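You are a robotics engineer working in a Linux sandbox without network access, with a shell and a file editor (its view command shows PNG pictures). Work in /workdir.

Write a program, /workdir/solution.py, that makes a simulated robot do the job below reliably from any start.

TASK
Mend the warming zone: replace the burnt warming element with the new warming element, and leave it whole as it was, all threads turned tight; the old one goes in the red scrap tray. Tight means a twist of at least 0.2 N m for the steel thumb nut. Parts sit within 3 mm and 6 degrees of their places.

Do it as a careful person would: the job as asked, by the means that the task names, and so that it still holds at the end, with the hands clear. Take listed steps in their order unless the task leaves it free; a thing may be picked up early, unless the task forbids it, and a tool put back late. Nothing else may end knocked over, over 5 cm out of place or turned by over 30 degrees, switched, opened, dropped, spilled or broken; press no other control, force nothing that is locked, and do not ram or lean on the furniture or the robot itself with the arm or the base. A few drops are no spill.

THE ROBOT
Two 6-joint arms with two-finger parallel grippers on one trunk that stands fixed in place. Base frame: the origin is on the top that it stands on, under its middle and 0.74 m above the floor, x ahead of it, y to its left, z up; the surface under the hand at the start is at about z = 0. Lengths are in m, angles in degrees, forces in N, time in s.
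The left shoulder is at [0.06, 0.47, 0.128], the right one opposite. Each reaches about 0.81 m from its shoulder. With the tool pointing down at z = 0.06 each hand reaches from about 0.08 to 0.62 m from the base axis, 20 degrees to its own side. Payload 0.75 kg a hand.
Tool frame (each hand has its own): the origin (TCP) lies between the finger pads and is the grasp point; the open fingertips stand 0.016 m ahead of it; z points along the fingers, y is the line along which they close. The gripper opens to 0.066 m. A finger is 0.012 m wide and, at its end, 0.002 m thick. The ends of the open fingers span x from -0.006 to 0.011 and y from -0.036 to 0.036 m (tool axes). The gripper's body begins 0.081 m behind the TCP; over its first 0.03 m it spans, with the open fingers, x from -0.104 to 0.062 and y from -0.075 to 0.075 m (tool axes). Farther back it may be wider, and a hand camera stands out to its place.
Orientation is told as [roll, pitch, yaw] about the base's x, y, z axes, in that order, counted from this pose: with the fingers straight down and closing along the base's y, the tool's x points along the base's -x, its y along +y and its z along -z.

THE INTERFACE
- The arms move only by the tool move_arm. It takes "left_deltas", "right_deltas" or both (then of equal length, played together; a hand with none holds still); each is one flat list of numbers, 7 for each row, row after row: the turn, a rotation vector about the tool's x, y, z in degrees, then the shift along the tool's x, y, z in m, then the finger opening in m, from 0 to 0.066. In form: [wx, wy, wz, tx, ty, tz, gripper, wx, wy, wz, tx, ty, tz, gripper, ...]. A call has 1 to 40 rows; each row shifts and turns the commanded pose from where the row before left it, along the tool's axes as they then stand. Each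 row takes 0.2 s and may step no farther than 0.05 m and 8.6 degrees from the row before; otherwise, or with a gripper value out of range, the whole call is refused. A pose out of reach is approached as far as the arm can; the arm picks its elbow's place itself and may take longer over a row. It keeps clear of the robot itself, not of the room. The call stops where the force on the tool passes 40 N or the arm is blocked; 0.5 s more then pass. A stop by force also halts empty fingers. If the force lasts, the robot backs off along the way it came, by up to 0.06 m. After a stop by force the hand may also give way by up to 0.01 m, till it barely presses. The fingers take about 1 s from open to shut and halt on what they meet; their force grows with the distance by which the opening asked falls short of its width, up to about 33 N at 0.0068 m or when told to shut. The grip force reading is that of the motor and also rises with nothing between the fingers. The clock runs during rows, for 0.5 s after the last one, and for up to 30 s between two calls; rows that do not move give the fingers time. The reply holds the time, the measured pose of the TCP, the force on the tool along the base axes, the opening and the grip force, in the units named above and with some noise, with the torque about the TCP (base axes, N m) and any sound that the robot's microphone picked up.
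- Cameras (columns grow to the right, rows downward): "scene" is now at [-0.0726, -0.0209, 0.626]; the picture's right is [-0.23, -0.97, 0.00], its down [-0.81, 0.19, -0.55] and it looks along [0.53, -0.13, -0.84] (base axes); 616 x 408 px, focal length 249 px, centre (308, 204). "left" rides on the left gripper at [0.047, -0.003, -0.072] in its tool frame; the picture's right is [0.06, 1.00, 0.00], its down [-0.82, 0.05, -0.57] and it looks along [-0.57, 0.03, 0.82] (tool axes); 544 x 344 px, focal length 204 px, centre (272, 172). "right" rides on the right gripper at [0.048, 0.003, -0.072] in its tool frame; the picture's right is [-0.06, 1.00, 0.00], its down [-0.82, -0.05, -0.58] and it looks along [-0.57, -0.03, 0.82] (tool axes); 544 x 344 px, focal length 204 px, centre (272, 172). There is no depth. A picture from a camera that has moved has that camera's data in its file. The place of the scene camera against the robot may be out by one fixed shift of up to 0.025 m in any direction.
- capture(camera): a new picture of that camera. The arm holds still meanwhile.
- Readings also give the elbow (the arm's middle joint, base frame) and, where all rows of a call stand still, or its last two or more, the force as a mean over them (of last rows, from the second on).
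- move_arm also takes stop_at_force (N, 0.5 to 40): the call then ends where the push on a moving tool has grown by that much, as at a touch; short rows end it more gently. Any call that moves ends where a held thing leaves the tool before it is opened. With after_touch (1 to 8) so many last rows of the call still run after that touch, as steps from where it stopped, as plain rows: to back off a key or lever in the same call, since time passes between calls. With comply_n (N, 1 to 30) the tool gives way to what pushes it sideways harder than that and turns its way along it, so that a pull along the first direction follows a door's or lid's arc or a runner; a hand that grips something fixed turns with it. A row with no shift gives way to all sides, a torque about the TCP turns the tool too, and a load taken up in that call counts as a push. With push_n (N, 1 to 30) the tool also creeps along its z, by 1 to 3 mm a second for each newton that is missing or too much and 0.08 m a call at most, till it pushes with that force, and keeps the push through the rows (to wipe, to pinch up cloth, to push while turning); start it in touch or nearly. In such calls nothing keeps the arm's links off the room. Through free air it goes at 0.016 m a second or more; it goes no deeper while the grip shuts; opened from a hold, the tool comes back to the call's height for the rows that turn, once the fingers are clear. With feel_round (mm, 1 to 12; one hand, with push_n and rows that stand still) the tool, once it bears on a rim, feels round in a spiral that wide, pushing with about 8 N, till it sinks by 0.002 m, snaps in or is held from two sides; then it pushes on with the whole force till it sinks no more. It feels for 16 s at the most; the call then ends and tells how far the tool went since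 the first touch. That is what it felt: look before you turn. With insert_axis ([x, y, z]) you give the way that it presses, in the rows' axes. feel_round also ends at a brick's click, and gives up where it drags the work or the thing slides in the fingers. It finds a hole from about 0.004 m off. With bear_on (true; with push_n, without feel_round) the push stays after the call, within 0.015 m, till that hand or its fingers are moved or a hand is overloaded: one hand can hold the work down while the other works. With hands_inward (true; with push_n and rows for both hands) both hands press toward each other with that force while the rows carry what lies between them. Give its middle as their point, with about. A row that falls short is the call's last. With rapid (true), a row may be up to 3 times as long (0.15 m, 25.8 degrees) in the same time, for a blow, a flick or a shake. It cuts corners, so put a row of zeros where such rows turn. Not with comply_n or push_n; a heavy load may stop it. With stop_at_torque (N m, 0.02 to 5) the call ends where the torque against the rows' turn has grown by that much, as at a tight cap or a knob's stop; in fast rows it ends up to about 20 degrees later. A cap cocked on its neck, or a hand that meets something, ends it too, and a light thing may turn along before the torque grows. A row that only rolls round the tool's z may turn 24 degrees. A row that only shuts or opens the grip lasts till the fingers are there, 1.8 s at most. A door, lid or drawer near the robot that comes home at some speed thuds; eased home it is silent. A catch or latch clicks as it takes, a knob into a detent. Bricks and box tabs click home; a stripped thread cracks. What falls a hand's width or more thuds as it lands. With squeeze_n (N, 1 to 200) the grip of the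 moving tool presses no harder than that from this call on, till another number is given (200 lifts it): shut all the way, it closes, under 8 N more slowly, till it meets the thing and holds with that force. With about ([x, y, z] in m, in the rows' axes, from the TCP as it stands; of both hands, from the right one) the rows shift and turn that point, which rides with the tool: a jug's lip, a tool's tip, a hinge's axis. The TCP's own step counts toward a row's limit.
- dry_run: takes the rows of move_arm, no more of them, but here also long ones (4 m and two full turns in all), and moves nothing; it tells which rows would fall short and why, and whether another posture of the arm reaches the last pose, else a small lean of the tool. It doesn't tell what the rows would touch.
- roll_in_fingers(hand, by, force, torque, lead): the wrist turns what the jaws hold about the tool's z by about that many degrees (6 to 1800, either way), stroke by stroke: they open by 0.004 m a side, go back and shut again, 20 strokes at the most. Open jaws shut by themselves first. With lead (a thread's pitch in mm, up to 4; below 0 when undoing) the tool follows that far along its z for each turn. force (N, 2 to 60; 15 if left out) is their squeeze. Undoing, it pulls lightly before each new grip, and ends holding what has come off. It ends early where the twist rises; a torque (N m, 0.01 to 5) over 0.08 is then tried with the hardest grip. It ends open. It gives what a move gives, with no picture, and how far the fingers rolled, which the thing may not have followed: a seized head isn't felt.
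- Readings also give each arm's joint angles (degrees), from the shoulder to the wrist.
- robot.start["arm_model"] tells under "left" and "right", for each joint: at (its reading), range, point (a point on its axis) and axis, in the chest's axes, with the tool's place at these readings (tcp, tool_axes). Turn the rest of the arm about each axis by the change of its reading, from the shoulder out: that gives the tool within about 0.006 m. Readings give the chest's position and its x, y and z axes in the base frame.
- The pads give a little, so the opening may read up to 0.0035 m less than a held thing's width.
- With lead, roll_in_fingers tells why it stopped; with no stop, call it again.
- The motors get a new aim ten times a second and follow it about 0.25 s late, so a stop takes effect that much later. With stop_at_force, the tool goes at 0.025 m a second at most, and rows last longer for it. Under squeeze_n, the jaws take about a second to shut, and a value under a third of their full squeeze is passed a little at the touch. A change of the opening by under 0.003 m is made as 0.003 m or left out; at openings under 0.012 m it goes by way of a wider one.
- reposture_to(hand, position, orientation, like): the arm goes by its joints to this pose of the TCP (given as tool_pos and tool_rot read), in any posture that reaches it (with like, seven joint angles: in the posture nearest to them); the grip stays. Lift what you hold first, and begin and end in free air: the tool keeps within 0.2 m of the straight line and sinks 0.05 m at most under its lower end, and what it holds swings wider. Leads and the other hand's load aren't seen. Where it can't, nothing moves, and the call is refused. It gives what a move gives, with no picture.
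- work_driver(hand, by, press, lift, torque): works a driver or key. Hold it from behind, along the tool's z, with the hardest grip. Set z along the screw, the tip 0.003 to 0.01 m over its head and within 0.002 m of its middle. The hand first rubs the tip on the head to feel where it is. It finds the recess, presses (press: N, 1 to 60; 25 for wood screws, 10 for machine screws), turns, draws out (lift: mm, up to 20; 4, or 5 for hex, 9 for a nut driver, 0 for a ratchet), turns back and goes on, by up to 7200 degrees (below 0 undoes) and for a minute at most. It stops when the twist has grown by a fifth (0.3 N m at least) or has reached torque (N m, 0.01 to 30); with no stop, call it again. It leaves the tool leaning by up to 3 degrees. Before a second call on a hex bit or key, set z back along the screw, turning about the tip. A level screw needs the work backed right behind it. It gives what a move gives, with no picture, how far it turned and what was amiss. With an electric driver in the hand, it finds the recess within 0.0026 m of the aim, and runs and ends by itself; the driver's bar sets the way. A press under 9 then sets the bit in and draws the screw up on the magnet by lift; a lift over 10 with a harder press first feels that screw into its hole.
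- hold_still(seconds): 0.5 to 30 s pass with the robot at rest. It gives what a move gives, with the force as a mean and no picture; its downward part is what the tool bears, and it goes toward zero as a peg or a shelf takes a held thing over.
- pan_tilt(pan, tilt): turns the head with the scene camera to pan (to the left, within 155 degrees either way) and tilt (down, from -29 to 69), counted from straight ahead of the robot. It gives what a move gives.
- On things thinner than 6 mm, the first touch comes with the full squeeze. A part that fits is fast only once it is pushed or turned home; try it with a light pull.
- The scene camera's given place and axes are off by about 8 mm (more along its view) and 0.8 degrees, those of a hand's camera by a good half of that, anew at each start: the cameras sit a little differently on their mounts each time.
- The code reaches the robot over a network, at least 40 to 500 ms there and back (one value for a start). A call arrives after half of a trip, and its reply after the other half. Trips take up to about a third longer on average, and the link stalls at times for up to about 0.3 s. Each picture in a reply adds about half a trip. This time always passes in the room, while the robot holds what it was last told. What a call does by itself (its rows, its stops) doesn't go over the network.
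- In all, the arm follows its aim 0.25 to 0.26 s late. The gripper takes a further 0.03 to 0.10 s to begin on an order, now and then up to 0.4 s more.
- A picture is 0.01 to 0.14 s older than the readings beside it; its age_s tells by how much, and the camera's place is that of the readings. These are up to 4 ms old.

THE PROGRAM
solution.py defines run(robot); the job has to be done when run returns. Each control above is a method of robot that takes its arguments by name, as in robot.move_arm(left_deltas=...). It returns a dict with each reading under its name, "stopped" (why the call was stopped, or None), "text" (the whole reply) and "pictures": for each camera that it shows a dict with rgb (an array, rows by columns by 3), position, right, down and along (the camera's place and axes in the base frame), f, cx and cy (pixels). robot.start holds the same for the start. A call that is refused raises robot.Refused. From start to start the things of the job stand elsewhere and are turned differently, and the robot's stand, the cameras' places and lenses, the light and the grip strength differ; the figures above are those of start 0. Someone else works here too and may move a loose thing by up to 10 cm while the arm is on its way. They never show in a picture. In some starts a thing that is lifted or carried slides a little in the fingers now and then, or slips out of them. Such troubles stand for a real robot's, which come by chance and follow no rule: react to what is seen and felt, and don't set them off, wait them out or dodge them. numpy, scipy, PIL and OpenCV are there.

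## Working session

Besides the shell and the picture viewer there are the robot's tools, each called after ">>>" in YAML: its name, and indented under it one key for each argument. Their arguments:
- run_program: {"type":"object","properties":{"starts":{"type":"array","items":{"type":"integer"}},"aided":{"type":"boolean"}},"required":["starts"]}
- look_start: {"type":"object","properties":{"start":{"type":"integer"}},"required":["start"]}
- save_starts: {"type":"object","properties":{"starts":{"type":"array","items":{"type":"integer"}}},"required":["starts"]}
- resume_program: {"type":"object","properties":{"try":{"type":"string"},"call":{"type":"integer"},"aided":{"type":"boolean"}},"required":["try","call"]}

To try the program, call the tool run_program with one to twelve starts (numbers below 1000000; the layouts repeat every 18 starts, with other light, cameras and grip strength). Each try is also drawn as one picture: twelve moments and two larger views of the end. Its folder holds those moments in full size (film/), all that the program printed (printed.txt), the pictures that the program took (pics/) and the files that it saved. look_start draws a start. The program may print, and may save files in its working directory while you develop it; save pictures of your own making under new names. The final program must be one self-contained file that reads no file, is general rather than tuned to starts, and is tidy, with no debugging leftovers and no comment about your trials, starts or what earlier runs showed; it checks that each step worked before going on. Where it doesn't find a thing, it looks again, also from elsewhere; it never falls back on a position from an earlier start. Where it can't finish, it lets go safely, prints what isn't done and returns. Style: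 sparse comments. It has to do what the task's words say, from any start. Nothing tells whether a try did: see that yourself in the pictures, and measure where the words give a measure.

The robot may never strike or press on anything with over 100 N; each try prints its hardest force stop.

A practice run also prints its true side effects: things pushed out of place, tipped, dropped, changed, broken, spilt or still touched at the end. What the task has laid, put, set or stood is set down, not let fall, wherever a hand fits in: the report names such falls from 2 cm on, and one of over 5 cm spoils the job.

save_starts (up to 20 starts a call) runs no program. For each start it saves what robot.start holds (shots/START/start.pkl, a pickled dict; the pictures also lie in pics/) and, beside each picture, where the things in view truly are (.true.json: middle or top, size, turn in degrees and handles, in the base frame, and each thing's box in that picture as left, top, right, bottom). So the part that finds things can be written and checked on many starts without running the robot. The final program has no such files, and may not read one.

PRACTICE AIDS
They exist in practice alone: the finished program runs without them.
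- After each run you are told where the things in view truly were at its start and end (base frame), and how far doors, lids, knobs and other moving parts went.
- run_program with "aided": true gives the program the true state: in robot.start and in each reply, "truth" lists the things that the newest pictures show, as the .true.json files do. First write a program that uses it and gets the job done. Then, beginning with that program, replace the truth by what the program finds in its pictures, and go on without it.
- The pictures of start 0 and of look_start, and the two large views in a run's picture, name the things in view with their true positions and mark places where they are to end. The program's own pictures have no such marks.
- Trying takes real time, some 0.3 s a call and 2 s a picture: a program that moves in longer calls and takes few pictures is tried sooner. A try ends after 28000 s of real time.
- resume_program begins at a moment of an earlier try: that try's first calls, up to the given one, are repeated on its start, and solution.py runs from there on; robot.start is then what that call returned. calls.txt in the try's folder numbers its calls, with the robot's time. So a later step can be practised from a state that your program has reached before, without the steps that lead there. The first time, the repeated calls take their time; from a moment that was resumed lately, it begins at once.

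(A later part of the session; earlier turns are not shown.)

```bash
cd /workdir; cat src/30_vision.py
```

```text
# ---------------------------------------------------------------- pictures

def sample(image, uv, how=cv2.INTER_LINEAR):
    uv = np.ascontiguousarray(uv, np.float32)
    return np.concatenate([cv2.remap(image, part[..., 0], part[..., 1], how, borderMode=cv2.BORDER_REPLICATE)
                           for part in np.array_split(uv, len(uv) // 20000 + 1)])


def warmth(rgb):
    return (rgb[..., 0] - rgb[..., 2]) / (rgb.sum(-1) + 10)


def strongest(steps, slope, weight):
    """Sub-pixel place and height of the best weighted peak in each row."""
    peaks = np.zeros_like(slope)
    middle = slope[:, 1:-1]
    peaks[:, 1:-1] = np.where((middle > slope[:, :-2]) & (middle >= slope[:, 2:]), middle, 0)
    peaks *= weight > 0
    i = np.clip((np.sqrt(np.maximum(peaks, 0)) * weight).argmax(1), 1, len(steps) - 2)
    k = np.arange(len(slope))
    a, b, c = slope[k, i - 1], slope[k, i], slope[k, i + 1]
    return steps[i] + np.clip(0.25 * (a - c) / (a - 2 * b + c - 1e-9), -0.5, 0.5), peaks[k, i]


class View:
    """A picture and the believed pose of its camera."""

    def __init__(self, picture):
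        self.rgb = np.asarray(picture["rgb"], np.float32)
        self.smooth = cv2.GaussianBlur(self.rgb, (0, 0), 0.6)
        self.f = picture["f"]
        self.centre = np.array([picture["cx"], picture["cy"]]) - 0.5
        axes = np.array([picture["right"], picture["down"], picture["along"]]).T
        self.pose = frame(picture["position"], Rotation.from_matrix(axes).as_matrix())
        self.blocked = np.zeros(self.rgb.shape[:2], bool)
        red, green, blue = cv2.split(np.log(self.smooth + 15))
        self.tints = {"grey": (blue - red) / 0.35, "red": (red - green) / 0.5, "light": blue / 0.45,
                      "dark": -red / 0.5}
        du, dv = (cv2.Sobel(self.smooth, -1, *order, scale=1 / 8) for order in ((1, 0), (0, 1)))
        tensor = np.dstack([(du * du - dv * dv).sum(2), (2 * du * dv).sum(2), (du * du + dv * dv).sum(2)])
        tensor = cv2.GaussianBlur(tensor, (0, 0), 0.8)
        self.grain = tensor[..., :2] / (tensor[..., 2:] + 50)

    @property
    def eye(self):
        return self.pose[:3, 3]

    def pixels(self, local):
        return local[..., :2] / np.maximum(local[..., 2:], 1e-3) * self.f + self.centre

    def project(self, points):
        return self.pixels(apply(inv(self.pose), points))

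    def ground(self, uv, height):
        rays = np.concatenate([(uv - self.centre) / self.f, np.ones_like(uv[..., :1])], -1) @ self.pose[:3, :3].T
        return self.eye + rays * (height - self.eye[2]) / np.minimum(rays[..., 2:], -1e-3)

    def shows(self, uv, margin=3):
        h, w = self.blocked.shape
        inside = (uv[..., 0] > margin) & (uv[..., 0] < w - 1 - margin)
        inside &= (uv[..., 1] > margin) & (uv[..., 1] < h - 1 - margin)
        index = np.where(inside[..., None], uv, 0).round().astype(int)
        return inside & ~self.blocked[index[..., 1], index[..., 0]]

    def cover(self, points):
        """Leave out the part of the picture that lies behind these points."""
        hull = cv2.convexHull(np.clip(self.project(points), -9999, 9999).round().astype(np.int32))
        self.blocked = cv2.fillConvexPoly(self.blocked.astype(np.uint8), hull, 1) > 0

    def normals(self, points, tangents, outward=None):
        uv = self.project(points)
        normals = unit(self.project(points + tangents * 1e-4) - uv)[..., ::-1] * [1, -1]
        if outward is not None:
            normals *= np.sign(((self.project(points + outward * MM) - uv) * normals).sum(-1, keepdims=True))
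        return uv, normals

    def profiles(self, uv, normals, reach):
        steps = np.arange(-reach - 3, reach + 3.01, 0.5)
        across = uv[:, None] + normals[:, None] * steps[:, None]
        along = (normals[:, ::-1] * [1, -1])[:, None]
        return steps, sum(sample(self.smooth, across + k * along, cv2.INTER_CUBIC) for k in (-1, 0, 1)) / 3

    def edges(self, uv, normals, reach, kind="any"):
        """Offset and strength of the picture's edge near each sample, along its normal."""
        if not len(uv):
            return np.zeros(0), np.zeros(0)
        steps, colour = self.profiles(uv, normals, reach)
        if kind == "red":
            colour = 60 * np.clip(np.log((colour[..., :1] + 15) / (np.abs(colour[..., 1:2]) + 15)), 0.35, 0.7)
        slope = gaussian_filter1d(colour, 1.0, axis=1, order=1) * 2
        weight = np.exp(-2.0 * (steps / reach) ** 2) * (np.abs(steps) <= reach) * np.ones((len(uv), 1))
        inner, outer = np.roll(colour, 5, 1), np.roll(colour, -5, 1)
        if kind == "plate":
            weight *= (warmth(outer) - warmth(inner) > 0.06) & (warmth(inner) < 0.6 * warmth(outer))
        elif kind == "finger":
            weight *= (inner.max(2) < 85) & (slope.sum(2) > 0)
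        return strongest(steps, np.linalg.norm(slope, axis=2), weight)

    def spots(self, poses, points):
        """Pixels of a thing's points at each of many poses."""
        T = inv(self.pose)[:3].astype(np.float32) @ np.asarray(poses, np.float32)
        local = (T[:, :, :3].reshape(-1, 3) @ points.T.astype(np.float32)).reshape(len(T), 3, -1) + T[:, :, 3:]
        return self.pixels(local.transpose(0, 2, 1))

    def likeness(self, shape, poses):
        """How well the picture's tints bear out a shape at each pose, up to 1."""
        scores = []
        open_sight = np.pad(~self.blocked[1:-1, 1:-1], 1).astype(np.float32)
        for part in np.array_split(poses, len(poses) // 10000 + 1):
            total, seen, count = np.zeros(len(part)), np.zeros(len(part)), 1e-6
            for tint, points in shape.marks:
                uv = self.spots(part, points)
                inside, outside = np.split(sample(self.tints[tint], uv), 2, 1)
                shown = np.minimum(*np.split(sample(open_sight, uv), 2, 1))
                total += (np.tanh(inside - outside) * shown).sum(1)
                seen += shown.sum(1)
                count += shown.shape[1]
            scores.append(total / (0.6 * seen + 0.4 * count))
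        return np.concatenate(scores)

    def contour(self, shape, poses, about):
        """How well the picture's edges run along a shape's outline at poses near a given one, up to 1."""
        points, tangents, seen, _ = outline(shape.solids, about, self.eye)
        seen &= ~hidden([(shape.solids, about)], self.eye, apply(about, points))
        uv = self.spots(poses, points[seen])
        du, dv = np.moveaxis(unit(self.spots(poses, points[seen] + MM * tangents[seen]) - uv), -1, 0)
        grain, shown = sample(self.grain, uv), self.shows(uv)
        along = grain[..., 0] * (dv * dv - du * du) - grain[..., 1] * 2 * du * dv
        return (along * shown).sum(1) / (0.6 * shown.sum(1) + 0.4 * seen.sum())

    def jacobian(self, pose, points, normals):
        """Pixels along the normals for a small twist of a thing in its own frame."""
        to_camera = inv(self.pose) @ pose
        local = apply(to_camera, points)
        pull = np.c_[normals, -(normals * local[:, :2]).sum(1) / local[:, 2]] * self.f / local[:, 2:]
        pull = pull @ to_camera[:3, :3]
        return np.c_[pull, np.cross(points, pull)]

    def match(self, shape, pose, others, reach, shift):
        """For each sample of a shape's outline in sight: Jacobian, normal, solid, and the edge found beside it."""
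        points, tangents, facing, solid = outline(shape.solids, pose, self.eye)
        world, R = apply(pose, points), pose[:3, :3]
        seen = facing & self.shows(self.project(world))
        seen[seen] = ~hidden([(shape.solids, pose), *others], self.eye, world[seen])
        if shape is BOARD:
            rim = np.flatnonzero(seen & (solid == 0))
            groups = [("plate", rim, shape.solids[0].faces[rim].sum(1) * [1, 1, 0] @ R.T),
                      ("any", seen & (solid > 0) & (reach <= 6), None)]
        else:
            groups = [("red" if shape is TRAY else "any", seen, None)]
        rows = []
        for kind, chosen, outward in groups:
            uv, normals = self.normals(world[chosen], tangents[chosen] @ R.T, outward)
            rows.append((self.jacobian(pose, points[chosen], normals), normals, solid[chosen],
                         *self.edges(uv + shift, normals, reach, kind)))
        return [np.concatenate(column) for column in zip(*rows)]


def spread(shift, turn):
    """Covariance of a twist from deviations in millimetres and degrees."""
    return np.diag(np.r_[np.ones(3) * shift * MM, np.radians(np.ones(3) * turn)] ** 2)


def adjoint(T):
    R, p = T[:3, :3], T[:3, 3]
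    return np.block([[R, np.cross(p, R.T).T], [np.zeros((3, 3)), R]])


def robust_step(J, offsets, trust, prior, drift, scale):
    step = np.zeros(len(prior))
    for widen in (3, 2, 1.4, 1, 1, 1):
        weight = trust / (1 + ((J @ step - offsets) / (scale * widen)) ** 2) ** 2 / max(scale, 0.7) ** 2
        information = J.T @ (J * weight[:, None])
        step = np.linalg.solve(information + prior, J.T @ (weight * offsets) - prior @ drift)
    return step, information


def likeness(views, shape, poses):
    return np.mean([view.likeness(shape, poses) for view in views], axis=0)


def resemblance(views, shape, poses, about):
    return 0.6 * likeness(views, shape, poses) + np.mean([view.contour(shape, poses, about) for view in views], axis=0)


class Fit:
    """A shape laid on the edges of pictures, from a guess with the given covariance.

    All pictures but the last may be shifted by a pixel or so to agree with it.
    """

    def __init__(self, views, shape, guess, covariance, others=(), reaches=(5, 3, 2, 2), start=None):
        shifts, slots = np.zeros(2 * len(views)), np.eye(len(views))[:, :-1]
        prior = block_diag(np.linalg.inv(covariance), np.eye(len(shifts) - 2) * 4)
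        self.pose = guess if start is None else start
        for reach in reaches:
            rows = []
            for view, shift, slot in zip(views, shifts.reshape(-1, 2), slots):
                J, normals, *found = view.match(shape, self.pose, others, reach, shift)
                rows.append((np.c_[J, np.kron(slot, normals)], *found))
            J, solid, offsets, strength = (np.concatenate(column) for column in zip(*rows))
            trust = np.clip((strength - 2) / 6, 0, 1)
            drift = np.r_[untwist(inv(guess) @ self.pose), shifts[:-2]]
            step, self.information = robust_step(J, offsets, trust, prior, drift, reach / 3)
            self.pose = self.pose @ twist(step[:6])
            shifts[:-2] += step[6:]
        agreement = trust * np.exp(-((J @ step - offsets) / 0.9) ** 2)
        self.seen = len(offsets)
        self.support = agreement.sum()
        self.share = self.support / max(self.seen, 20)
        self.weakest = ((np.bincount(solid, agreement, 1) + 3) / (np.bincount(solid, None, 1) + 3)).min()
        self.likeness = float(likeness(views, shape, [self.pose])[0])
        self.merit = 1.4 * self.share + 0.6 * self.likeness


def lying(shape, rest, x, y):
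    """A grid of poses over a stretch of the table, in every direction."""
    cells = np.stack(np.meshgrid(np.arange(*x, shape.cell), np.arange(*y, shape.cell)), -1).reshape(-1, 1, 2)
    poses = np.tile(np.array([at(yaw=a) @ rest for a in shape.yaws], np.float32), (len(cells), 1, 1, 1))
    poses[..., :2, 3] += cells
    return poses.reshape(-1, 4, 4)


def scattered(pose, covariance, n, seed=0):
    v = np.random.default_rng(seed).standard_normal((n, 6)) @ np.linalg.cholesky(covariance).T
    v[0] = 0
    steps = np.tile(np.eye(4), (n, 1, 1))
    steps[:, :3, :3], steps[:, :3, 3] = Rotation.from_rotvec(v[:, 3:]).as_matrix(), v[:, :3]
    return pose @ steps


def apart(a, b, lever=0.06):
    return np.linalg.norm(untwist(inv(a) @ b) * np.repeat([1, lever], 3))


def polish(views, shape, guess, covariance, others):
    """The best fit near a guess."""
    pose = guess
    for k, scale in enumerate((0.7, 0.5, 0.35, 0.25, 0.15)):
        near = scattered(pose, covariance * scale ** 2, 300, k)
        pose = near[resemblance(views, shape, near, pose).argmax()]
    return best(Fit(views, shape, guess, covariance, others, reaches, pose) for reaches in ((8, 5, 3, 2, 2), (3, 2, 2)))


def best(fits):
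    return max(fits, key=lambda fit: fit.merit)


def search(views, shape, poses, covariance, others=(), keep=5, scores=None):
    """The best fit of a shape, starting from those of the poses that look most like it."""
    starts = []
    for pose in poses[np.argsort(-(likeness(views, shape, poses) if scores is None else scores))[:600]]:
        pose = twist(untwist(pose.astype(float)))
        if len(starts) < keep and all(apart(pose, other) > 1.8 * shape.cell for other in starts):
            starts.append(pose)
    return best(polish(views, shape, guess, covariance, others) for guess in starts)


def rolled(angle):
    return at(z=12, roll=angle) @ at(z=-12)


def best_turn(views, shape, fit, others):
    """The fit tried again with the element spun about its axis, or the limiter rolled about its rod."""
    if shape is LIMITER:
        fits = [polish(views, shape, fit.pose @ rolled(a), spread(2.5, [12, 1.5, 1.5]), others)
                for a in range(0, 360, 30)]
        return max([fit, *fits], key=lambda fit: fit.merit + 0.04 * (tilt_of(fit.pose) < 25))
    poses = fit.pose @ np.array([at(yaw=a) for a in np.arange(0, 360, 1.5)])
    return best([fit, search(views, shape, poses, spread(1.5, [1.5, 1.5, 3]), others, keep=3)])


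def follow(view, shape, guess, hold):
    """The fit of a held thing, which may have slid between the fingers."""
    A = adjoint(inv(hold))
    round_axis = spread(0, [0, 0, 6]) * (shape is not LIMITER)
    firm = A @ spread([1.5, 0.7, 1.5], [1, 1.5, 0.7]) @ A.T + round_axis / 16
    loose = spread([6, 0.7, 6], [1, 12, 1.5]) if shape is LIMITER else spread([1.5, 0.7, 6], [2, 12, 1.5])
    loose = A @ loose @ A.T + round_axis
    fit = Fit([view], shape, guess, firm)
    near = scattered(guess, loose, 4000)
    other = search([view], shape, near, loose / 4, keep=4, scores=view.contour(shape, near, guess))
    other = Fit([view], shape, guess, loose, reaches=(3, 2, 2), start=other.pose)
    return other if other.support > 1.06 * fit.support + 2 and other.share > fit.share + 0.04 else fit


def finger_edges(width):
    points, tangents, outward = [], [], []
    for mirror in ([1, 1, 1], [1, -1, 1]):
        for a, b, out, steps in FINGER_EDGES:
            a, b = ((np.array(end) * MM + [0, width / 2, 0]) * mirror for end in (a, b))
            points += list(a + (b - a) * steps[:, None])
            tangents += [unit(b - a)] * len(steps)
            outward += [np.multiply(out, mirror)] * len(steps)
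    return np.array(points), np.array(tangents), np.array(outward, float)


def finger_mask(view, mount, width):
    mask = np.zeros(view.blocked.shape, np.uint8)
    for mirror in ([1, 1, 1], [1, -1, 1]):
        for hull in FINGER_HULLS:
            uv = view.pixels(apply(inv(mount), (np.array(hull) * MM + [0, width / 2, 0]) * mirror))
            cv2.fillConvexPoly(mask, cv2.convexHull(uv.round().astype(np.int32)), 1)
    return cv2.dilate(mask, np.ones((7, 7), np.uint8)) > 0


def find_mount(view, nominal, width):
    """The camera's pose on the hand, from the fingers' outline, and the share of the outline that agrees."""
    points, tangents, outward = finger_edges(width)
    view.pose = nominal
    normals = view.normals(points, tangents, outward)[1]
    across, along = np.arange(-12, 12.1), np.arange(-20, 20.1, 2)
    shifts = np.stack(np.meshgrid(across, across, along), -1).reshape(-1, 3) * MM
    uv = view.pixels(apply(inv(nominal), points) - shifts[:, None])
    light = np.log(cv2.GaussianBlur(view.rgb.max(2), (0, 0), 1.5) + 10)
    contrast = np.clip(sample(light, uv + 2 * normals) - sample(light, uv - 2 * normals), -0.6, 0.6)
    view.pose = nominal @ frame(shifts[(contrast @ np.exp(points[:, 2] / 0.015)).argmax()])
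    A = adjoint(nominal)
    prior = np.linalg.inv(A @ spread(8, 0.6) @ A.T)
    for reach in (10, 6, 4, 3, 2, 2):
        uv, normals = view.normals(points, tangents, outward)
        offsets, strength = view.edges(uv, normals, reach, "finger")
        trust = np.clip((strength - 4) / 8, 0, 1) * view.shows(uv)
        J = view.jacobian(np.eye(4), points, normals)
        step, _ = robust_step(J, offsets, trust, prior, untwist(nominal @ inv(view.pose)), reach / 3)
        view.pose = inv(twist(step)) @ view.pose
    return view.pose, (trust * (np.abs(J @ step - offsets) < 0.5)).sum() / view.shows(uv).sum()
```

```bash
cd /workdir; cat src/40_arm.py src/50_job.py
```

```text
# ---------------------------------------------------------------- arms

class Trouble(Exception):
    """A step didn't work."""


def hand(position, yaw, lean=None):
    """The hand pointing down, its camera looking along yaw, and then leaned by a rotation vector."""
    R = euler(yaw=yaw) @ DOWNWARD
    return frame(position, R if lean is None else Rotation.from_rotvec(lean).as_matrix() @ R)


def heading(T):
    return yaw_of(T @ frame(R=DOWNWARD))


def gap(a, b):
    """Shift and turn from pose b to pose a, in the base axes."""
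    return np.r_[a[:3, 3] - b[:3, 3], rotvec(a[:3, :3] @ b[:3, :3].T)]


def nudged(T, change):
    return frame(T[:3, 3] + change[:3], Rotation.from_rotvec(change[3:]).as_matrix() @ T[:3, :3])


class Chain:
    JOINTS = [0, 1, 3, 4, 5, 6]

    def __init__(self, model, chest):
        self.zero = np.radians(model["at"])[self.JOINTS]
        self.limits = np.radians(model["range"])[self.JOINTS]
        self.points = apply(chest, model["point"])[self.JOINTS]
        self.axes = unit(np.array(model["axis"])[self.JOINTS] @ chest[:3, :3].T)
        self.elbow_room = 0.1
        self.tool = chest @ frame(model["tcp"], Rotation.from_matrix(np.transpose(model["tool_axes"])).as_matrix())

    def forward(self, q):
        turns = Rotation.from_rotvec(self.axes * (q - self.zero)[:, None]).as_matrix()
        T, axes, points = np.eye(4), [], []
        for R, axis, point in zip(turns, self.axes, self.points):
            axes.append(T[:3, :3] @ axis)
            points.append(apply(T, point))
            T = T @ frame(point - R @ point, R)
        T = T @ self.tool
        return T, np.c_[np.cross(axes, T[:3, 3] - points), axes].T

    def solve(self, T, q):
        """Joint angles for a pose, found from q; None where it is out of reach."""
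        for _ in range(40):
            here, J = self.forward(q)
            error = gap(T, here)
            if np.abs(error).max() < 2e-5:
                return q
            step = J.T @ np.linalg.solve(J @ J.T + 1e-6 * np.eye(6), error)
            q = q + step / max(1.0, np.abs(step).max() / 0.35)
        return None

    def posture(self, T):
        """Joint angles for a pose with the wrist roll inside its range; None where there are none."""
        q = self.zero.copy()
        bearing = [np.arctan2(*(p[:3, 3] - self.points[0])[1::-1]) for p in (T, self.tool)]
        q[0] += wrap(bearing[0] - bearing[1], 2 * np.pi) * self.axes[0, 2]
        q[5] += np.radians(wrap(heading(T) - heading(self.forward(q)[0]))) * np.sign(self.axes[5, 2])
        q = self.solve(T, q)
        if q is None:
            return None
        q[5] = wrap(q[5], 2 * np.pi)
        return q

    def room(self, q):
        """Degrees left to the nearest joint limit, or till the upper arm leans into the wall beside the table."""
        if q is None:
            return -90.0
        wall = (self.elbow_room - self.stands_out(q)) / 0.2
        return np.degrees(min(*(q - self.limits[:, 0]), *(self.limits[:, 1] - q), wall))

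    @staticmethod
    def stands_out(q):
        return 0.06 * np.cos(q[0]) - 0.3 * np.sin(q[1]) * np.sin(q[0])


class Drift:
    """Gaussian-process model of how far the hand truly is from its reading."""

    FIXED = np.r_[np.radians([0.5, 0.7, 0.7, 1, 1, 1]), 0.015, 0.015, 0.004, np.radians([2.5, 2.5, 2.5, 1.2]),
                  [0.001] * 3, np.radians([0.3] * 3)]

    def __init__(self):
        self.seen = []

    def basis(self, T, J):
        swing = np.r_[np.cross(UP, T[:3, 3] - [0.3, 0, 0]), UP]
        return np.c_[J, np.eye(6), swing, np.kron(np.eye(2), T[:3, :3])] * self.FIXED

    @staticmethod
    def kernel(a, b):
        (qa, Ja, Ba, na), (qb, Jb, Bb, nb) = ([np.array(c) for c in zip(*side)] for side in (a, b))
        apart = np.degrees(np.linalg.norm(qa[:, None, :5] - qb[None, :, :5], axis=2))
        local = 0.2 ** 2 * np.exp(-0.5 * (apart / 35) ** 2)
        local += 0.07 ** 2 * np.exp(-apart / 15 - np.abs(na[:, None] - nb) / 4)
        K = np.einsum("aik,bjk,ab->aibj", Ja, Jb, local * np.radians(1) ** 2) + np.einsum("aik,bjk->aibj", Ba, Bb)
        return K.reshape(6 * len(a), 6 * len(b))

    def add(self, q, T, J, error, noise):
        count = self.seen[-1][0][3] + 1 if self.seen else 0
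        self.seen = self.seen[-39:] + [((q, J, self.basis(T, J), count), error, noise + spread(0.2, 0.05))]
        places = [s[0] for s in self.seen]
        K = self.kernel(places, places)
        for i, s in enumerate(self.seen):
            K[6 * i:6 * i + 6, 6 * i:6 * i + 6] += s[2]
        self.inverse = np.linalg.inv(K)
        self.weights = self.inverse @ np.concatenate([s[1] for s in self.seen])

    def predict(self, q, T, J):
        here = [(q, J, self.basis(T, J), self.seen[-1][0][3] + 0.5 if self.seen else 0)]
        own = self.kernel(here, here)
        if not self.seen:
            return np.zeros(6), own
        K = self.kernel(here, [s[0] for s in self.seen])
        return K @ self.weights, own - K @ self.inverse @ K.T


class Arm:
    """One arm, moved by true poses: makes up for the joints' friction and for the readings' error."""

    SLACK = np.radians([0.14, 1.08, 0.42, 0.125, 0.22, 0.21])
    BIAS = np.radians([0.01, -0.365, -0.055, 0.025, 0.0, 0.01])
    STIFFNESS = np.array([60.0, 265.0, 227.0, 78.0, 50.0, 10.4])
    OPEN = 0.066

    def __init__(self, side, start, call):
        self.side, self.sign, self.call = side, 1 if side == "left" else -1, call
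        self.chain = Chain(start["arm_model"][side], frame(start["chest position"], np.transpose(start["chest axes"])))
        self.drift = Drift()
        self.read(start)
        self.command, self.grip, self.bias = self.reading, self.OPEN, self.BIAS
        self.mount = inv(self.reading) @ View(start["pictures"][side]).pose
        self.load = self.hold = None

    def read(self, reply):
        def value(name):
            return np.array(reply[f"{self.side}_{name}"], float)

        self.reading = frame(value("tool_pos"), euler(*value("tool_rot")) @ DOWNWARD)
        self.q = np.radians(value("joint angles"))[Chain.JOINTS]
        exact = self.chain.solve(self.reading, self.q)
        if exact is not None and np.abs(exact - self.q).max() < 0.02:
            self.q = exact
        self.width, self.force, self.moment = float(value("gripper_width")), value("force"), value("moment")
        self.elbow, self.stopped, self.text = value("elbow"), reply["stopped"], reply["text"]
        if self.stopped:
            self.command = self.reading

    def error(self, q):
        return self.drift.predict(q, *self.chain.forward(q))

    @property
    def pose(self):
        return nudged(self.reading, self.error(self.q)[0])

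    @property
    def holding(self):
        return self.load is not None and self.width > 0.004

    @property
    def lead(self):
        """How far each joint's aim is ahead of the joint."""
        aim = self.chain.solve(self.command, self.q)
        return self.bias if aim is None else aim - self.q

    def posture(self, T):
        q = self.chain.posture(T)
        return None if q is None else self.chain.solve(nudged(T, -self.error(q)[0]), q)

    def reaches(self, T, spare=0.012):
        outward = unit((T[:3, 3] - self.chain.points[0]) * [1, 1, 0])
        return min(self.chain.room(self.posture(frame(k * spare * outward) @ T)) for k in (0, 1)) > 3

    def within_reach(self, T, room=3.5, spare=0.012):
        """The pose, moved toward the shoulder or away from it as far as it takes."""
        out = (T[:3, 3] - self.chain.points[0]) * [1, 1, 0]
        for shift in np.sign(0.42 - np.linalg.norm(out)) * np.linspace(0, 0.55, 20) ** 2:
            if all(self.chain.room(self.posture(frame(d * unit(out)) @ T)) > room for d in (shift + spare, shift)):
                return frame(shift * unit(out)) @ T
        return T

    def turn(self, q, end):
        """Degrees about the vertical by which the hand turns between two postures."""
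        about = np.degrees((end - q)[[0, 5]] @ np.sign(self.chain.axes[[0, 5], 2]))
        return about + wrap(heading(self.chain.forward(end)[0]) - heading(self.chain.forward(q)[0]) - about)

    def plan(self, goals, speed, spin):
        """Joint angles, row by row, along straight lines through the goals."""
        q, path, least = self.q, [], min(0.0, self.chain.room(self.q) - 0.5)
        for goal in goals:
            end = self.posture(goal)
            if self.chain.room(end) < 1:
                raise Trouble(f"the {self.side} hand can't reach {np.round(goal[:3, 3], 3)}")
            here, turn = self.chain.forward(q)[0], self.turn(q, end)
            rest = gap(self.chain.forward(end)[0] @ at(yaw=turn), here)
            n = int(np.ceil(max(np.linalg.norm(rest[:3]) / (0.2 * speed),
                                (abs(turn) + np.degrees(np.linalg.norm(rest[3:]))) / (0.2 * spin), 1)))
            for k in np.arange(1, n + 1) / n:
                q = self.chain.solve(nudged(here, k * rest) @ at(yaw=-k * turn), q)
                if self.chain.room(q) < least:
                    raise Trouble(f"the {self.side} hand has no way to {np.round(goal[:3, 3], 3)}")
                path.append(q)
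        return path

    def send(self, commands, grip=None, **options):
        """Play commanded poses; False where the call was stopped."""
        self.grip = self.grip if grip is None else float(grip)
        rows, last = [], self.command
        for T in commands:
            change = gap(T, last)
            local = untwist(inv(last) @ T)
            most = 23.9 if np.abs(local[:5]).max() < 1e-9 else 8.5
            n = int(np.ceil(max(np.linalg.norm(change[:3]) / 0.049, np.degrees(np.linalg.norm(change[3:])) / most, 1)))
            for _ in range(n):
                following = nudged(last, change / n)
                step = untwist(inv(last) @ following)
                rows.append(np.round(np.r_[np.degrees(step[3:]), step[:3], self.grip], 7))
                last = following
        for i in range(0, len(rows), 40):
            deltas = np.ravel(rows[i:i + 40]).tolist()
            self.call("move_arm", **{f"{self.side}_deltas": deltas}, **options)
            if f"{self.side} upper arm leant" in self.text and self.q[1] < 0:
                self.chain.elbow_room = min(self.chain.elbow_room, self.chain.stands_out(self.q) - 0.003)
            if self.stopped or np.linalg.norm(gap(last, self.reading)[:3]) > 0.09 and i + 40 >= len(rows):
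                self.command = self.reading
                return False
        self.command = last
        return True

    def aim(self, postures, grip=None, **options):
        commands = [self.chain.forward(q)[0] for q in postures]
        if not self.send(commands + commands[-1:], grip, **options):
            raise Trouble(f"the {self.side} hand was stopped: {self.stopped}")

    def move(self, *goals, speed=0.15, spin=38.0, grip=None, **options):
        """Go through true poses, each joint's aim leading it by its slack."""
        self.bias = (self.bias + self.BIAS) / 2
        lead = np.clip(self.lead, self.bias - self.SLACK, self.bias + self.SLACK)
        mark, postures = self.q, []
        for q in self.plan(goals, speed, spin):
            moved = np.abs(q - mark) > np.radians(0.04) + 0.06 * self.SLACK
            lead = np.where(moved, self.bias + np.sign(q - mark) * self.SLACK, lead)
            mark = np.where(moved, q, mark)
            postures.append(q + lead)
        self.aim(postures, grip, **options)

    def trim(self, miss, weight):
        """Make up a small miss with those joints that do it most finely."""
        J, lead, before = weight @ self.chain.forward(self.q)[1], self.lead, self.q
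        lever = np.linalg.norm(J, axis=0)
        choices = []
        for heavy in product((0, 1), repeat=3):
            step = np.linalg.lstsq(J * [*heavy, 1, 1, 1], weight @ miss, rcond=None)[0]
            step *= np.abs(step) * lever > 0.12 * MM
            change = np.where(step == 0, 0, step + self.bias + 0.9 * np.sign(step) * self.SLACK - lead)
            change = np.sign(step) * np.maximum(np.sign(step) * change, 0.8 * np.abs(step))
            scatter = (step != 0) * (np.radians(0.04) * lever + np.minimum(0.06 * np.abs(change) * lever, 0.8 * MM))
            choices.append((np.sum((J @ step - weight @ miss) ** 2) + scatter @ scatter, change))
        self.aim([self.q + lead + min(choices, key=lambda choice: choice[0])[1]])
        moved, lead = self.q - before, self.lead
        self.bias = np.where(np.abs(moved) > np.radians(0.12), lead - np.sign(moved) * self.SLACK,
                             np.clip(self.bias, lead - self.SLACK, lead + self.SLACK))
        self.bias = np.clip(self.bias, self.BIAS - 0.015, self.BIAS + 0.015)

    def settle(self, goal, tolerance=0.7, tries=4, upright=0.5, point=None, **options):
        """Bring the hand to a true pose in free air, judged at a point of the tool; returns the millimetres left."""
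        if apart(goal, self.pose) > 4 * MM or options.get("grip", self.grip) != self.grip:
            self.move(goal, **options)
        arm = np.zeros(3) if point is None else goal[:3, :3] @ point
        weight = np.diag([1, 1, upright, 0.03, 0.03, 0.05]) @ adjoint(frame(-arm))
        for left in range(tries, -1, -1):
            miss = gap(goal, self.pose)
            size = np.linalg.norm(weight @ miss) / MM
            if size < tolerance or not left:
                return size
            if size > 6 and abs(self.force[2]) > 10:
                raise Trouble(f"something is in the way of the {self.side} hand")
            self.trim(miss, weight)

    def feel(self, distance, lag=3.0, step=2.5):
        """Go up or down by so many millimetres, or till the hand stops following; returns how far it went."""
        start, q, lead = self.reading, self.q, self.lead
        end = self.chain.solve(raised(start, distance * MM), q)
        if end is None:
            raise Trouble(f"the {self.side} hand is at the end of its reach")
        way = np.sign(end - q) * (np.abs(end - q) > np.radians(0.04) + 0.06 * self.SLACK)
        lead = np.where(way * (lead - self.bias) < 0.6 * self.SLACK * np.abs(way), self.bias + way * self.SLACK, lead)
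        n = int(np.ceil(abs(distance) / step))
        for k in np.arange(1, n + 1) / n:
            self.aim([self.chain.solve(raised(start, k * distance * MM), q) + lead])
            gone = (self.reading[2, 3] - start[2, 3]) / MM
            behind = abs(k * distance) - abs(gone)
            if behind > lag + 1.5 or behind > lag - 1.5 and -np.sign(distance) * self.force[2] > 7:
                break
        return gone

    def press(self, force):
        """Push with that much more force."""
        self.aim([self.q + self.lead + self.chain.forward(self.q)[1][:3].T @ force / self.STIFFNESS])

    def relax(self):
        self.aim([self.q + self.bias])

    def roll(self, degrees, rate=115.0, **options):
        """Turn the wrist alone, anticlockwise from above; returns how far it went."""
        before, n = self.q[5], int(np.ceil(abs(degrees) / (0.2 * rate)))
< truncated lines 314-489 >
...gn, z]) * MM, yaw * arm.sign), spare=0.025))
            if not any(other.drift.seen for other in self.arms):
                view, (bx, by) = arm.picture(), self.board[:2, 3]
                fit = search([view], BOARD, lying(BOARD, np.eye(4), (bx - 0.07, bx + 0.07), (by - 0.07, by + 0.07)),
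                             spread(12, 3), keep=3)
                if fit.share > 0.4:
                    self.board = frame(gap(arm.pose, self.board @ inv(fit.pose) @ arm.pose)[:3] * [1, 1, 0]) @ self.board
            self.look(arm)
        if len(arm.drift.seen) < 2:
            raise Trouble(f"the {arm.side} hand doesn't see the warming zone")

    def look(self, arm):
        """A picture from the hand, which brings up to date where the hand is and how it holds its load."""
        view = arm.picture()
        if arm.load:
            self.watch(arm, view)
        if np.linalg.norm((view.eye - self.board[:3, 3])[:2]) < 0.3:
            arm.locate(view, self.board, self.things(self.tray))
        if arm.load:
            arm.load.pose = view.pose @ inv(arm.mount) @ arm.hold
        return view

    def check_hold(self, arm):
        part = arm.load
        part.pose = arm.pose @ arm.hold
        if not arm.holding:
            arm.load = None
            raise Trouble(f"the {part.name} has left the fingers")

    def watch(self, arm, view):
        self.check_hold(arm)
        blocked = view.blocked
        view.blocked = blocked & (arm.load is not self.limiter)
        fit = follow(view, arm.load.shape, arm.load.pose, arm.hold)
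        view.blocked = blocked
        if fit.share > 0.45:
            arm.hold = inv(arm.pose) @ fit.pose
            arm.load.pose = fit.pose

    def seek(self, views, part, x, y):
        """Search a stretch of the table for a part, lying flat or else propped on something."""
        shape, others = part.shape, self.things(self.tray, self.burnt, self.new, part)
        flat = spread([6, 6, 1], [0.3, 0.3, 6]) if part is self.tray else spread([6, 6, 3], [1, 1, 6])
        fit = search(views, shape, lying(shape, part.rest, x, y), flat, others)
        if part.pose is not None:
            other = polish(views, shape, part.pose, flat / 4 if part is self.tray else spread(3, 2), others)
            fit = other if other.merit > fit.merit - 0.05 else fit
        if part is not self.tray:
            if fit.share < 0.78:
                poses = np.concatenate([lying(shape, raised(part.rest, z), x, y) for z in (0.0, 0.015, 0.03)])
                other = search(views, shape, poses, spread([6, 6, 10], [8, 8, 6]), others)
                fit = other if other.merit > fit.merit + 0.05 else fit
            if len(views) > 1:
                fit = best_turn(views, shape, fit, others)
        if fit.likeness < 0.3 or fit.merit < (0.6 if part is self.tray else 0.8 if len(views) == 1 else 1.0):
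            return False
        part.pose = fit.pose
        return True

    def seek_near(self, views, part, place, reach):
        return self.seek(views, part, *(place[:2, None] + [-reach, reach]))

    def seek_from_head(self, part):
        return self.seek([self.overview()], part, (0.04, 0.56), (-0.52, 0.52))

    def things_moved(self, load):
        """Follow the loose things with the head; True where one no longer lies where it did."""
        view, moved = self.overview(), False
        for part in (self.new, self.tray, self.limiter):
            if part is load:
                continue
            before, stretch = part.pose, part.pose[:2, 3:] + [-0.12, 0.12]
            bar = view.likeness(part.shape, [before])[0] + 0.1
            if view.likeness(part.shape, lying(part.shape, part.rest, *stretch)).max() > bar:
                self.seek([view], part, *stretch)
            if np.linalg.norm(gap(part.pose, before)[:2]) > 0.01 and view.likeness(part.shape, [part.pose])[0] > bar:
                moved = True
            else:
                part.pose = before
        return moved

    def hover(self, arm, point, aside, height):
        """Look down on a point from one side, and from as near to it as the arm gets."""
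        arm.rise()
        yaw = np.degrees(np.arctan2(*(point - arm.chain.points[0])[1::-1])) + aside * arm.sign
        for ahead, turn in product((0, 0.03, 0.06, 0.1), (0, 25, -25)):
            goal = arm.within_reach(hand([point[0] + ahead, point[1], height], yaw + turn) @ at(x=30), spare=0.02)
            if clearance([(ROBOT, np.eye(4))], apply(goal, PALM)).min() > 0.015:
                break
        arm.move(goal, grip=Arm.OPEN)
        return self.look(arm)

    def find(self, arm, part):
        """Find a part in two of the hand's pictures: where it was last, where the head sees it, then all round."""
        self.use(arm)

        def places():
            if part.pose is not None:
                yield part.pose[:3, 3]
            arm.rest()
            if self.seek_from_head(part):
                yield part.pose[:3, 3]
            for x, y in ((0.3, 0.3), (0.17, 0.22), (0.17, 0.05), (0.33, 0.1), (0.28, -0.05)):
                yield np.array([x, y * arm.sign, 0])

        for place in places():
            views = []
            for aside, height in ((-50, 0.2), (50, 0.17), (-50, 0.16)):
                views.append(self.hover(arm, place, aside, height))
                if len(views) > 1 and self.seek_near(views[-2:], part, place, 0.04):
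                    return
                if self.seek_near(views[-1:], part, place, 0.15):
                    if np.linalg.norm((part.pose[:3, 3] - place)[:2]) > 0.045:
                        views = []
                    place = part.pose[:3, 3]
        raise Trouble(f"the {part.name} isn't to be found")

    def track(self, view, part, shift=2.5, turn=1.5):
        others = self.things(self.tray, self.burnt, self.new, part)
        fit = Fit([view], part.shape, part.pose, spread(shift, turn), others, (8, 5, 3, 2, 2))
        if fit.share < 0.7:
            other = polish([view], part.shape, part.pose, spread(1.5 * shift, 2 * turn), others)
            fit = other if other.merit > fit.merit + 0.1 else fit
        if fit.merit < 0.85 or fit.weakest < 0.25:
            raise Trouble(f"the {part.name} isn't where it was")
        part.pose = fit.pose

    def widths(self, part, grasp):
        """What the fingers read when shut on a part, and the opening with which they go round it."""
        if part is not self.limiter:
            return 0.0086, 0.026
        return (0.0367, 0.056) if abs(grasp[1, 1]) > 0.7 else (0.0207, 0.04)

    def grasp_room(self, arm, part, pose, grasp):
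        T = pose @ grasp
        if lean_of(T) > 43 or not arm.reaches(T) or not arm.reaches(raised(T, 0.04)):
            return -1.0
        fingers = apply(T, finger_points(self.widths(part, grasp)[1]))
        return min(*clearance(self.obstacles(part, self.tray), fingers), *fingers[:, 2], self.palm_room([T], part) + MM)

    def choose_grasp(self, arm, part, target):
        """The first grasp that has room here and at the target, else here alone; failing that, the roomiest."""
        grasps = head_grasps() * int(abs(part.pose[2, 1]) < 0.45) + flat_grasps(part.pose)
        grasps = grasps if part is self.limiter else rim_grasps()
        for there in ([] if target is None else [target]) + [part.pose]:
            for grasp in grasps:
                if self.grasp_room(arm, part, part.pose, grasp) > 2 * MM and self.grasp_room(arm, part, there, grasp) >= 0:
                    return grasp
        grasp = max(grasps, key=partial(self.grasp_room, arm, part, part.pose))
        if self.grasp_room(arm, part, part.pose, grasp) < 0:
            raise Trouble(f"the {part.name} is out of the {arm.side} hand's reach")
        return grasp

    def take(self, arm, part, target=None):
        """Grip a part that has just been seen, following it on the way down."""
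        grasp = self.choose_grasp(arm, part, target)
        width, opening = self.widths(part, grasp)
        above = part.pose @ grasp @ at(z=-55)
        arm.move(arm.within_reach(raised(above, 0.13 - above[2, 3])), grip=opening)
        for height in (55, 24):
            goal = part.pose @ grasp @ at(z=-height)
            if height < 30 or arm.reaches(goal, 0.003):
                arm.settle(goal, 1.2, 1 + (height < 30), speed=0.1)
                self.track(self.look(arm), part)
        arm.settle(part.pose @ grasp @ at(z=-22), 1.2, 2)
        arm.settle(part.pose @ grasp, 0.9, 2, upright=0.8, speed=0.03)
        self.track(self.look(arm), part, 1.5, 1.0)
        if arm.settle(part.pose @ grasp, 0.8, 3, upright=0.8) > 3:
            raise Trouble(f"the fingers don't get round the {part.name}")
        arm.jaws(0.0)
        if abs(arm.width - width) > 0.004:
            arm.jaws(opening)
            raise Trouble(f"the fingers missed the {part.name}")
        arm.load, arm.hold = part, inv(arm.pose) @ part.pose
        self.look(arm)

    def release(self, arm):
        if arm.load:
            arm.load.pose = arm.pose @ arm.hold
        arm.relax()
        if not arm.grip:
            arm.jaws(min(arm.width + 0.012, Arm.OPEN))
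        arm.load = None
        arm.move(arm.within_reach(arm.pose @ at(z=-24), 1.05, 0.0), speed=0.05)

    def route(self, arm, target):
        """Poses of the load on the lowest way that passes over everything."""
        start, grasp, obstacles = arm.load.pose, inv(arm.hold), self.obstacles(arm.load)
        end = arm.posture(raised(target, 0.02) @ grasp)
        if arm.chain.room(end) < 1:
            raise Trouble(f"the {arm.side} hand can't bring the {arm.load.name} there")
        turn = arm.turn(arm.q, end)
        turn += wrap(yaw_of(target) - yaw_of(start) - turn)
        lean = rotvec(start[:3, :3].T @ euler(yaw=-turn) @ target[:3, :3])
        a, b = start[:3, 3], target[:3, 3]
        side = np.sign(apply(inv(self.board), a + b - self.board[:3, 3])[1])
        arc = apply(self.board, np.array([(-60, 10), (-105, 65), (-105, 130)]) @ [[1, 0, 0], [0, side, 0]] * MM)
        best = None
        for via, pace in product(([], arc, arc[::-1]), ((0, 1), (0, 0.4), (0.6, 1))):
            corners = np.array([a, *via, b]) * [1, 1, 0]
            length = np.r_[0, np.cumsum(np.linalg.norm(np.diff(corners, axis=0), axis=1))] + 1e-6
            n = int(max(length[-1] / 0.02, abs(turn) / (pace[1] - pace[0]) / 7, 2))
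            poses = [frame([np.interp(k * length[-1], length, c) for c in corners.T],
                           euler(yaw=turn * np.interp(k, pace, (0, 1))) @ start[:3, :3]
                           @ Rotation.from_rotvec(lean * min(1, 3 * k)).as_matrix()) for k in np.linspace(0, 1, n + 1)]
            points = np.array([apply(T, arm.load.shape.underside) for T in poses])
            heights = 0.014 - points[..., 2].min(1)
            for z in np.arange(0.01, 0.15, 0.004):
                close = clearance(obstacles, points.reshape(-1, 3) + z * UP).reshape(n + 1, -1).min(1) < 0.011
                heights = np.maximum(heights, close * (z + 0.004))
            heights[[0, -1]] = np.maximum(heights[[0, -1]], [a[2], b[2] + 0.012])
            heights = maximum_filter1d(heights, 3)
            if heights.max() > 0.14:
                continue
            cost, poses = heights.max() + 0.05 * length[-1], [raised(T, z) for T, z in zip(poses, heights)]
            cost += 0.1 * (self.palm_room([T @ grasp for T in poses], arm.load) <= 0)
            if best is None or cost < best[0] - 1e-4:
                try:
                    arm.plan([T @ grasp for T in poses], 1.0, 200.0)
                    best = cost, poses
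                except Trouble:
                    continue
        if best is None:
            raise Trouble(f"there is no free way for the {arm.load.name}")
        return best[1]

    def carry(self, arm, where):
        """Bring the load over the pose that where() names, checking the hold and the way; returns that pose."""
        for _ in range(6):
            target, hold = where(), arm.hold
            poses = self.route(arm, target)
            for leg in [poses[:1], *np.array_split(poses[1:], len(poses) // 14 + 1)]:
                arm.move(*(T @ inv(arm.hold) for T in leg), speed=0.11 if len(leg) > 1 else 0.05)
                if len(leg) == 1:
                    arm.settle(leg[0] @ inv(arm.hold), 2.5, 1, upright=1)
                self.look(arm)
                if self.things_moved(arm.load) or apart(hold, arm.hold, 0.12) > 0.008:
                    break
            else:
                return target
        raise Trouble(f"the {arm.load.name} keeps sliding")

    def bring(self, arm, target, tolerance, looks=3, point=np.zeros(3)):
        """Hold the load at a pose, as the camera sees it."""
        for _ in range(looks):
            arm.settle(target @ inv(arm.hold), tolerance, 3, 0.35, apply(arm.hold, point), speed=0.04)
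            self.look(arm)
            miss = untwist(inv(target @ frame(point)) @ arm.load.pose @ frame(point))
            if np.linalg.norm(miss * [1, 1, 0.35, 0.03, 0.03, 0.05]) < 1.2 * tolerance * MM:
                return

    def set_down(self, arm, target):
        self.bring(arm, raised(target, 0.009), 2.0, 1)
        arm.feel(-22)
        self.release(arm)

    def put_aside(self, arm):
        part = arm.load
        self.set_down(arm, self.carry(arm, partial(self.free_spot, arm)))
        part.pose = level(part.pose) @ part.rest

    def free_spot(self, arm):
        """A pose for the load on bare table: well away from other things, well within reach and not far off."""
        part, grasp = arm.load, inv(arm.hold)
        rests = [part.rest @ rolled(angle * side) for angle in range(0, 181, 5) for side in (1, -1)]
        rest = min(rests, key=lambda rest: max(lean_of(rest @ grasp), 43))
        poses = np.array([at(x, y, yaw=yaw) @ rest for x in range(95, int(self.board[0, 3] / MM) + 60, 10)
                          for y in range(-300, 301, 20) for yaw in range(0, 360, 30)])
        body = np.r_[part.shape.underside[::3], apply(grasp, finger_points(arm.width + 0.02)[:4])]
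        points = (body @ poses[:, :3, :3].transpose(0, 2, 1) + poses[:, None, :3, 3]) * [1, 1, 0] + 0.005 * UP
        room = clearance(self.obstacles(part), points.reshape(-1, 3)).reshape(len(poses), -1).min(1)
        free = (room > 0.008) & (points[..., 0].min(1) > 0.05) & (points[..., 0].max(1) < self.board[0, 3] + 0.1)
        poses, room = poses[free], room[free]
        far = np.array([apart(part.pose, T) for T in poses])
        stretch = np.linalg.norm((poses @ grasp)[:, :2, 3] - arm.chain.points[0, :2], axis=1)
        for T in poses[np.argsort(0.1 * far - np.minimum(room, 0.045) + np.maximum(stretch, 0.5))[:400]]:
            if arm.reaches(T @ grasp, 0.03) and self.palm_room([T @ grasp], part) > 0.012:
                with suppress(Trouble):
                    self.route(arm, T)
                    return T
        raise Trouble(f"there is no room to put the {part.name} down")
```

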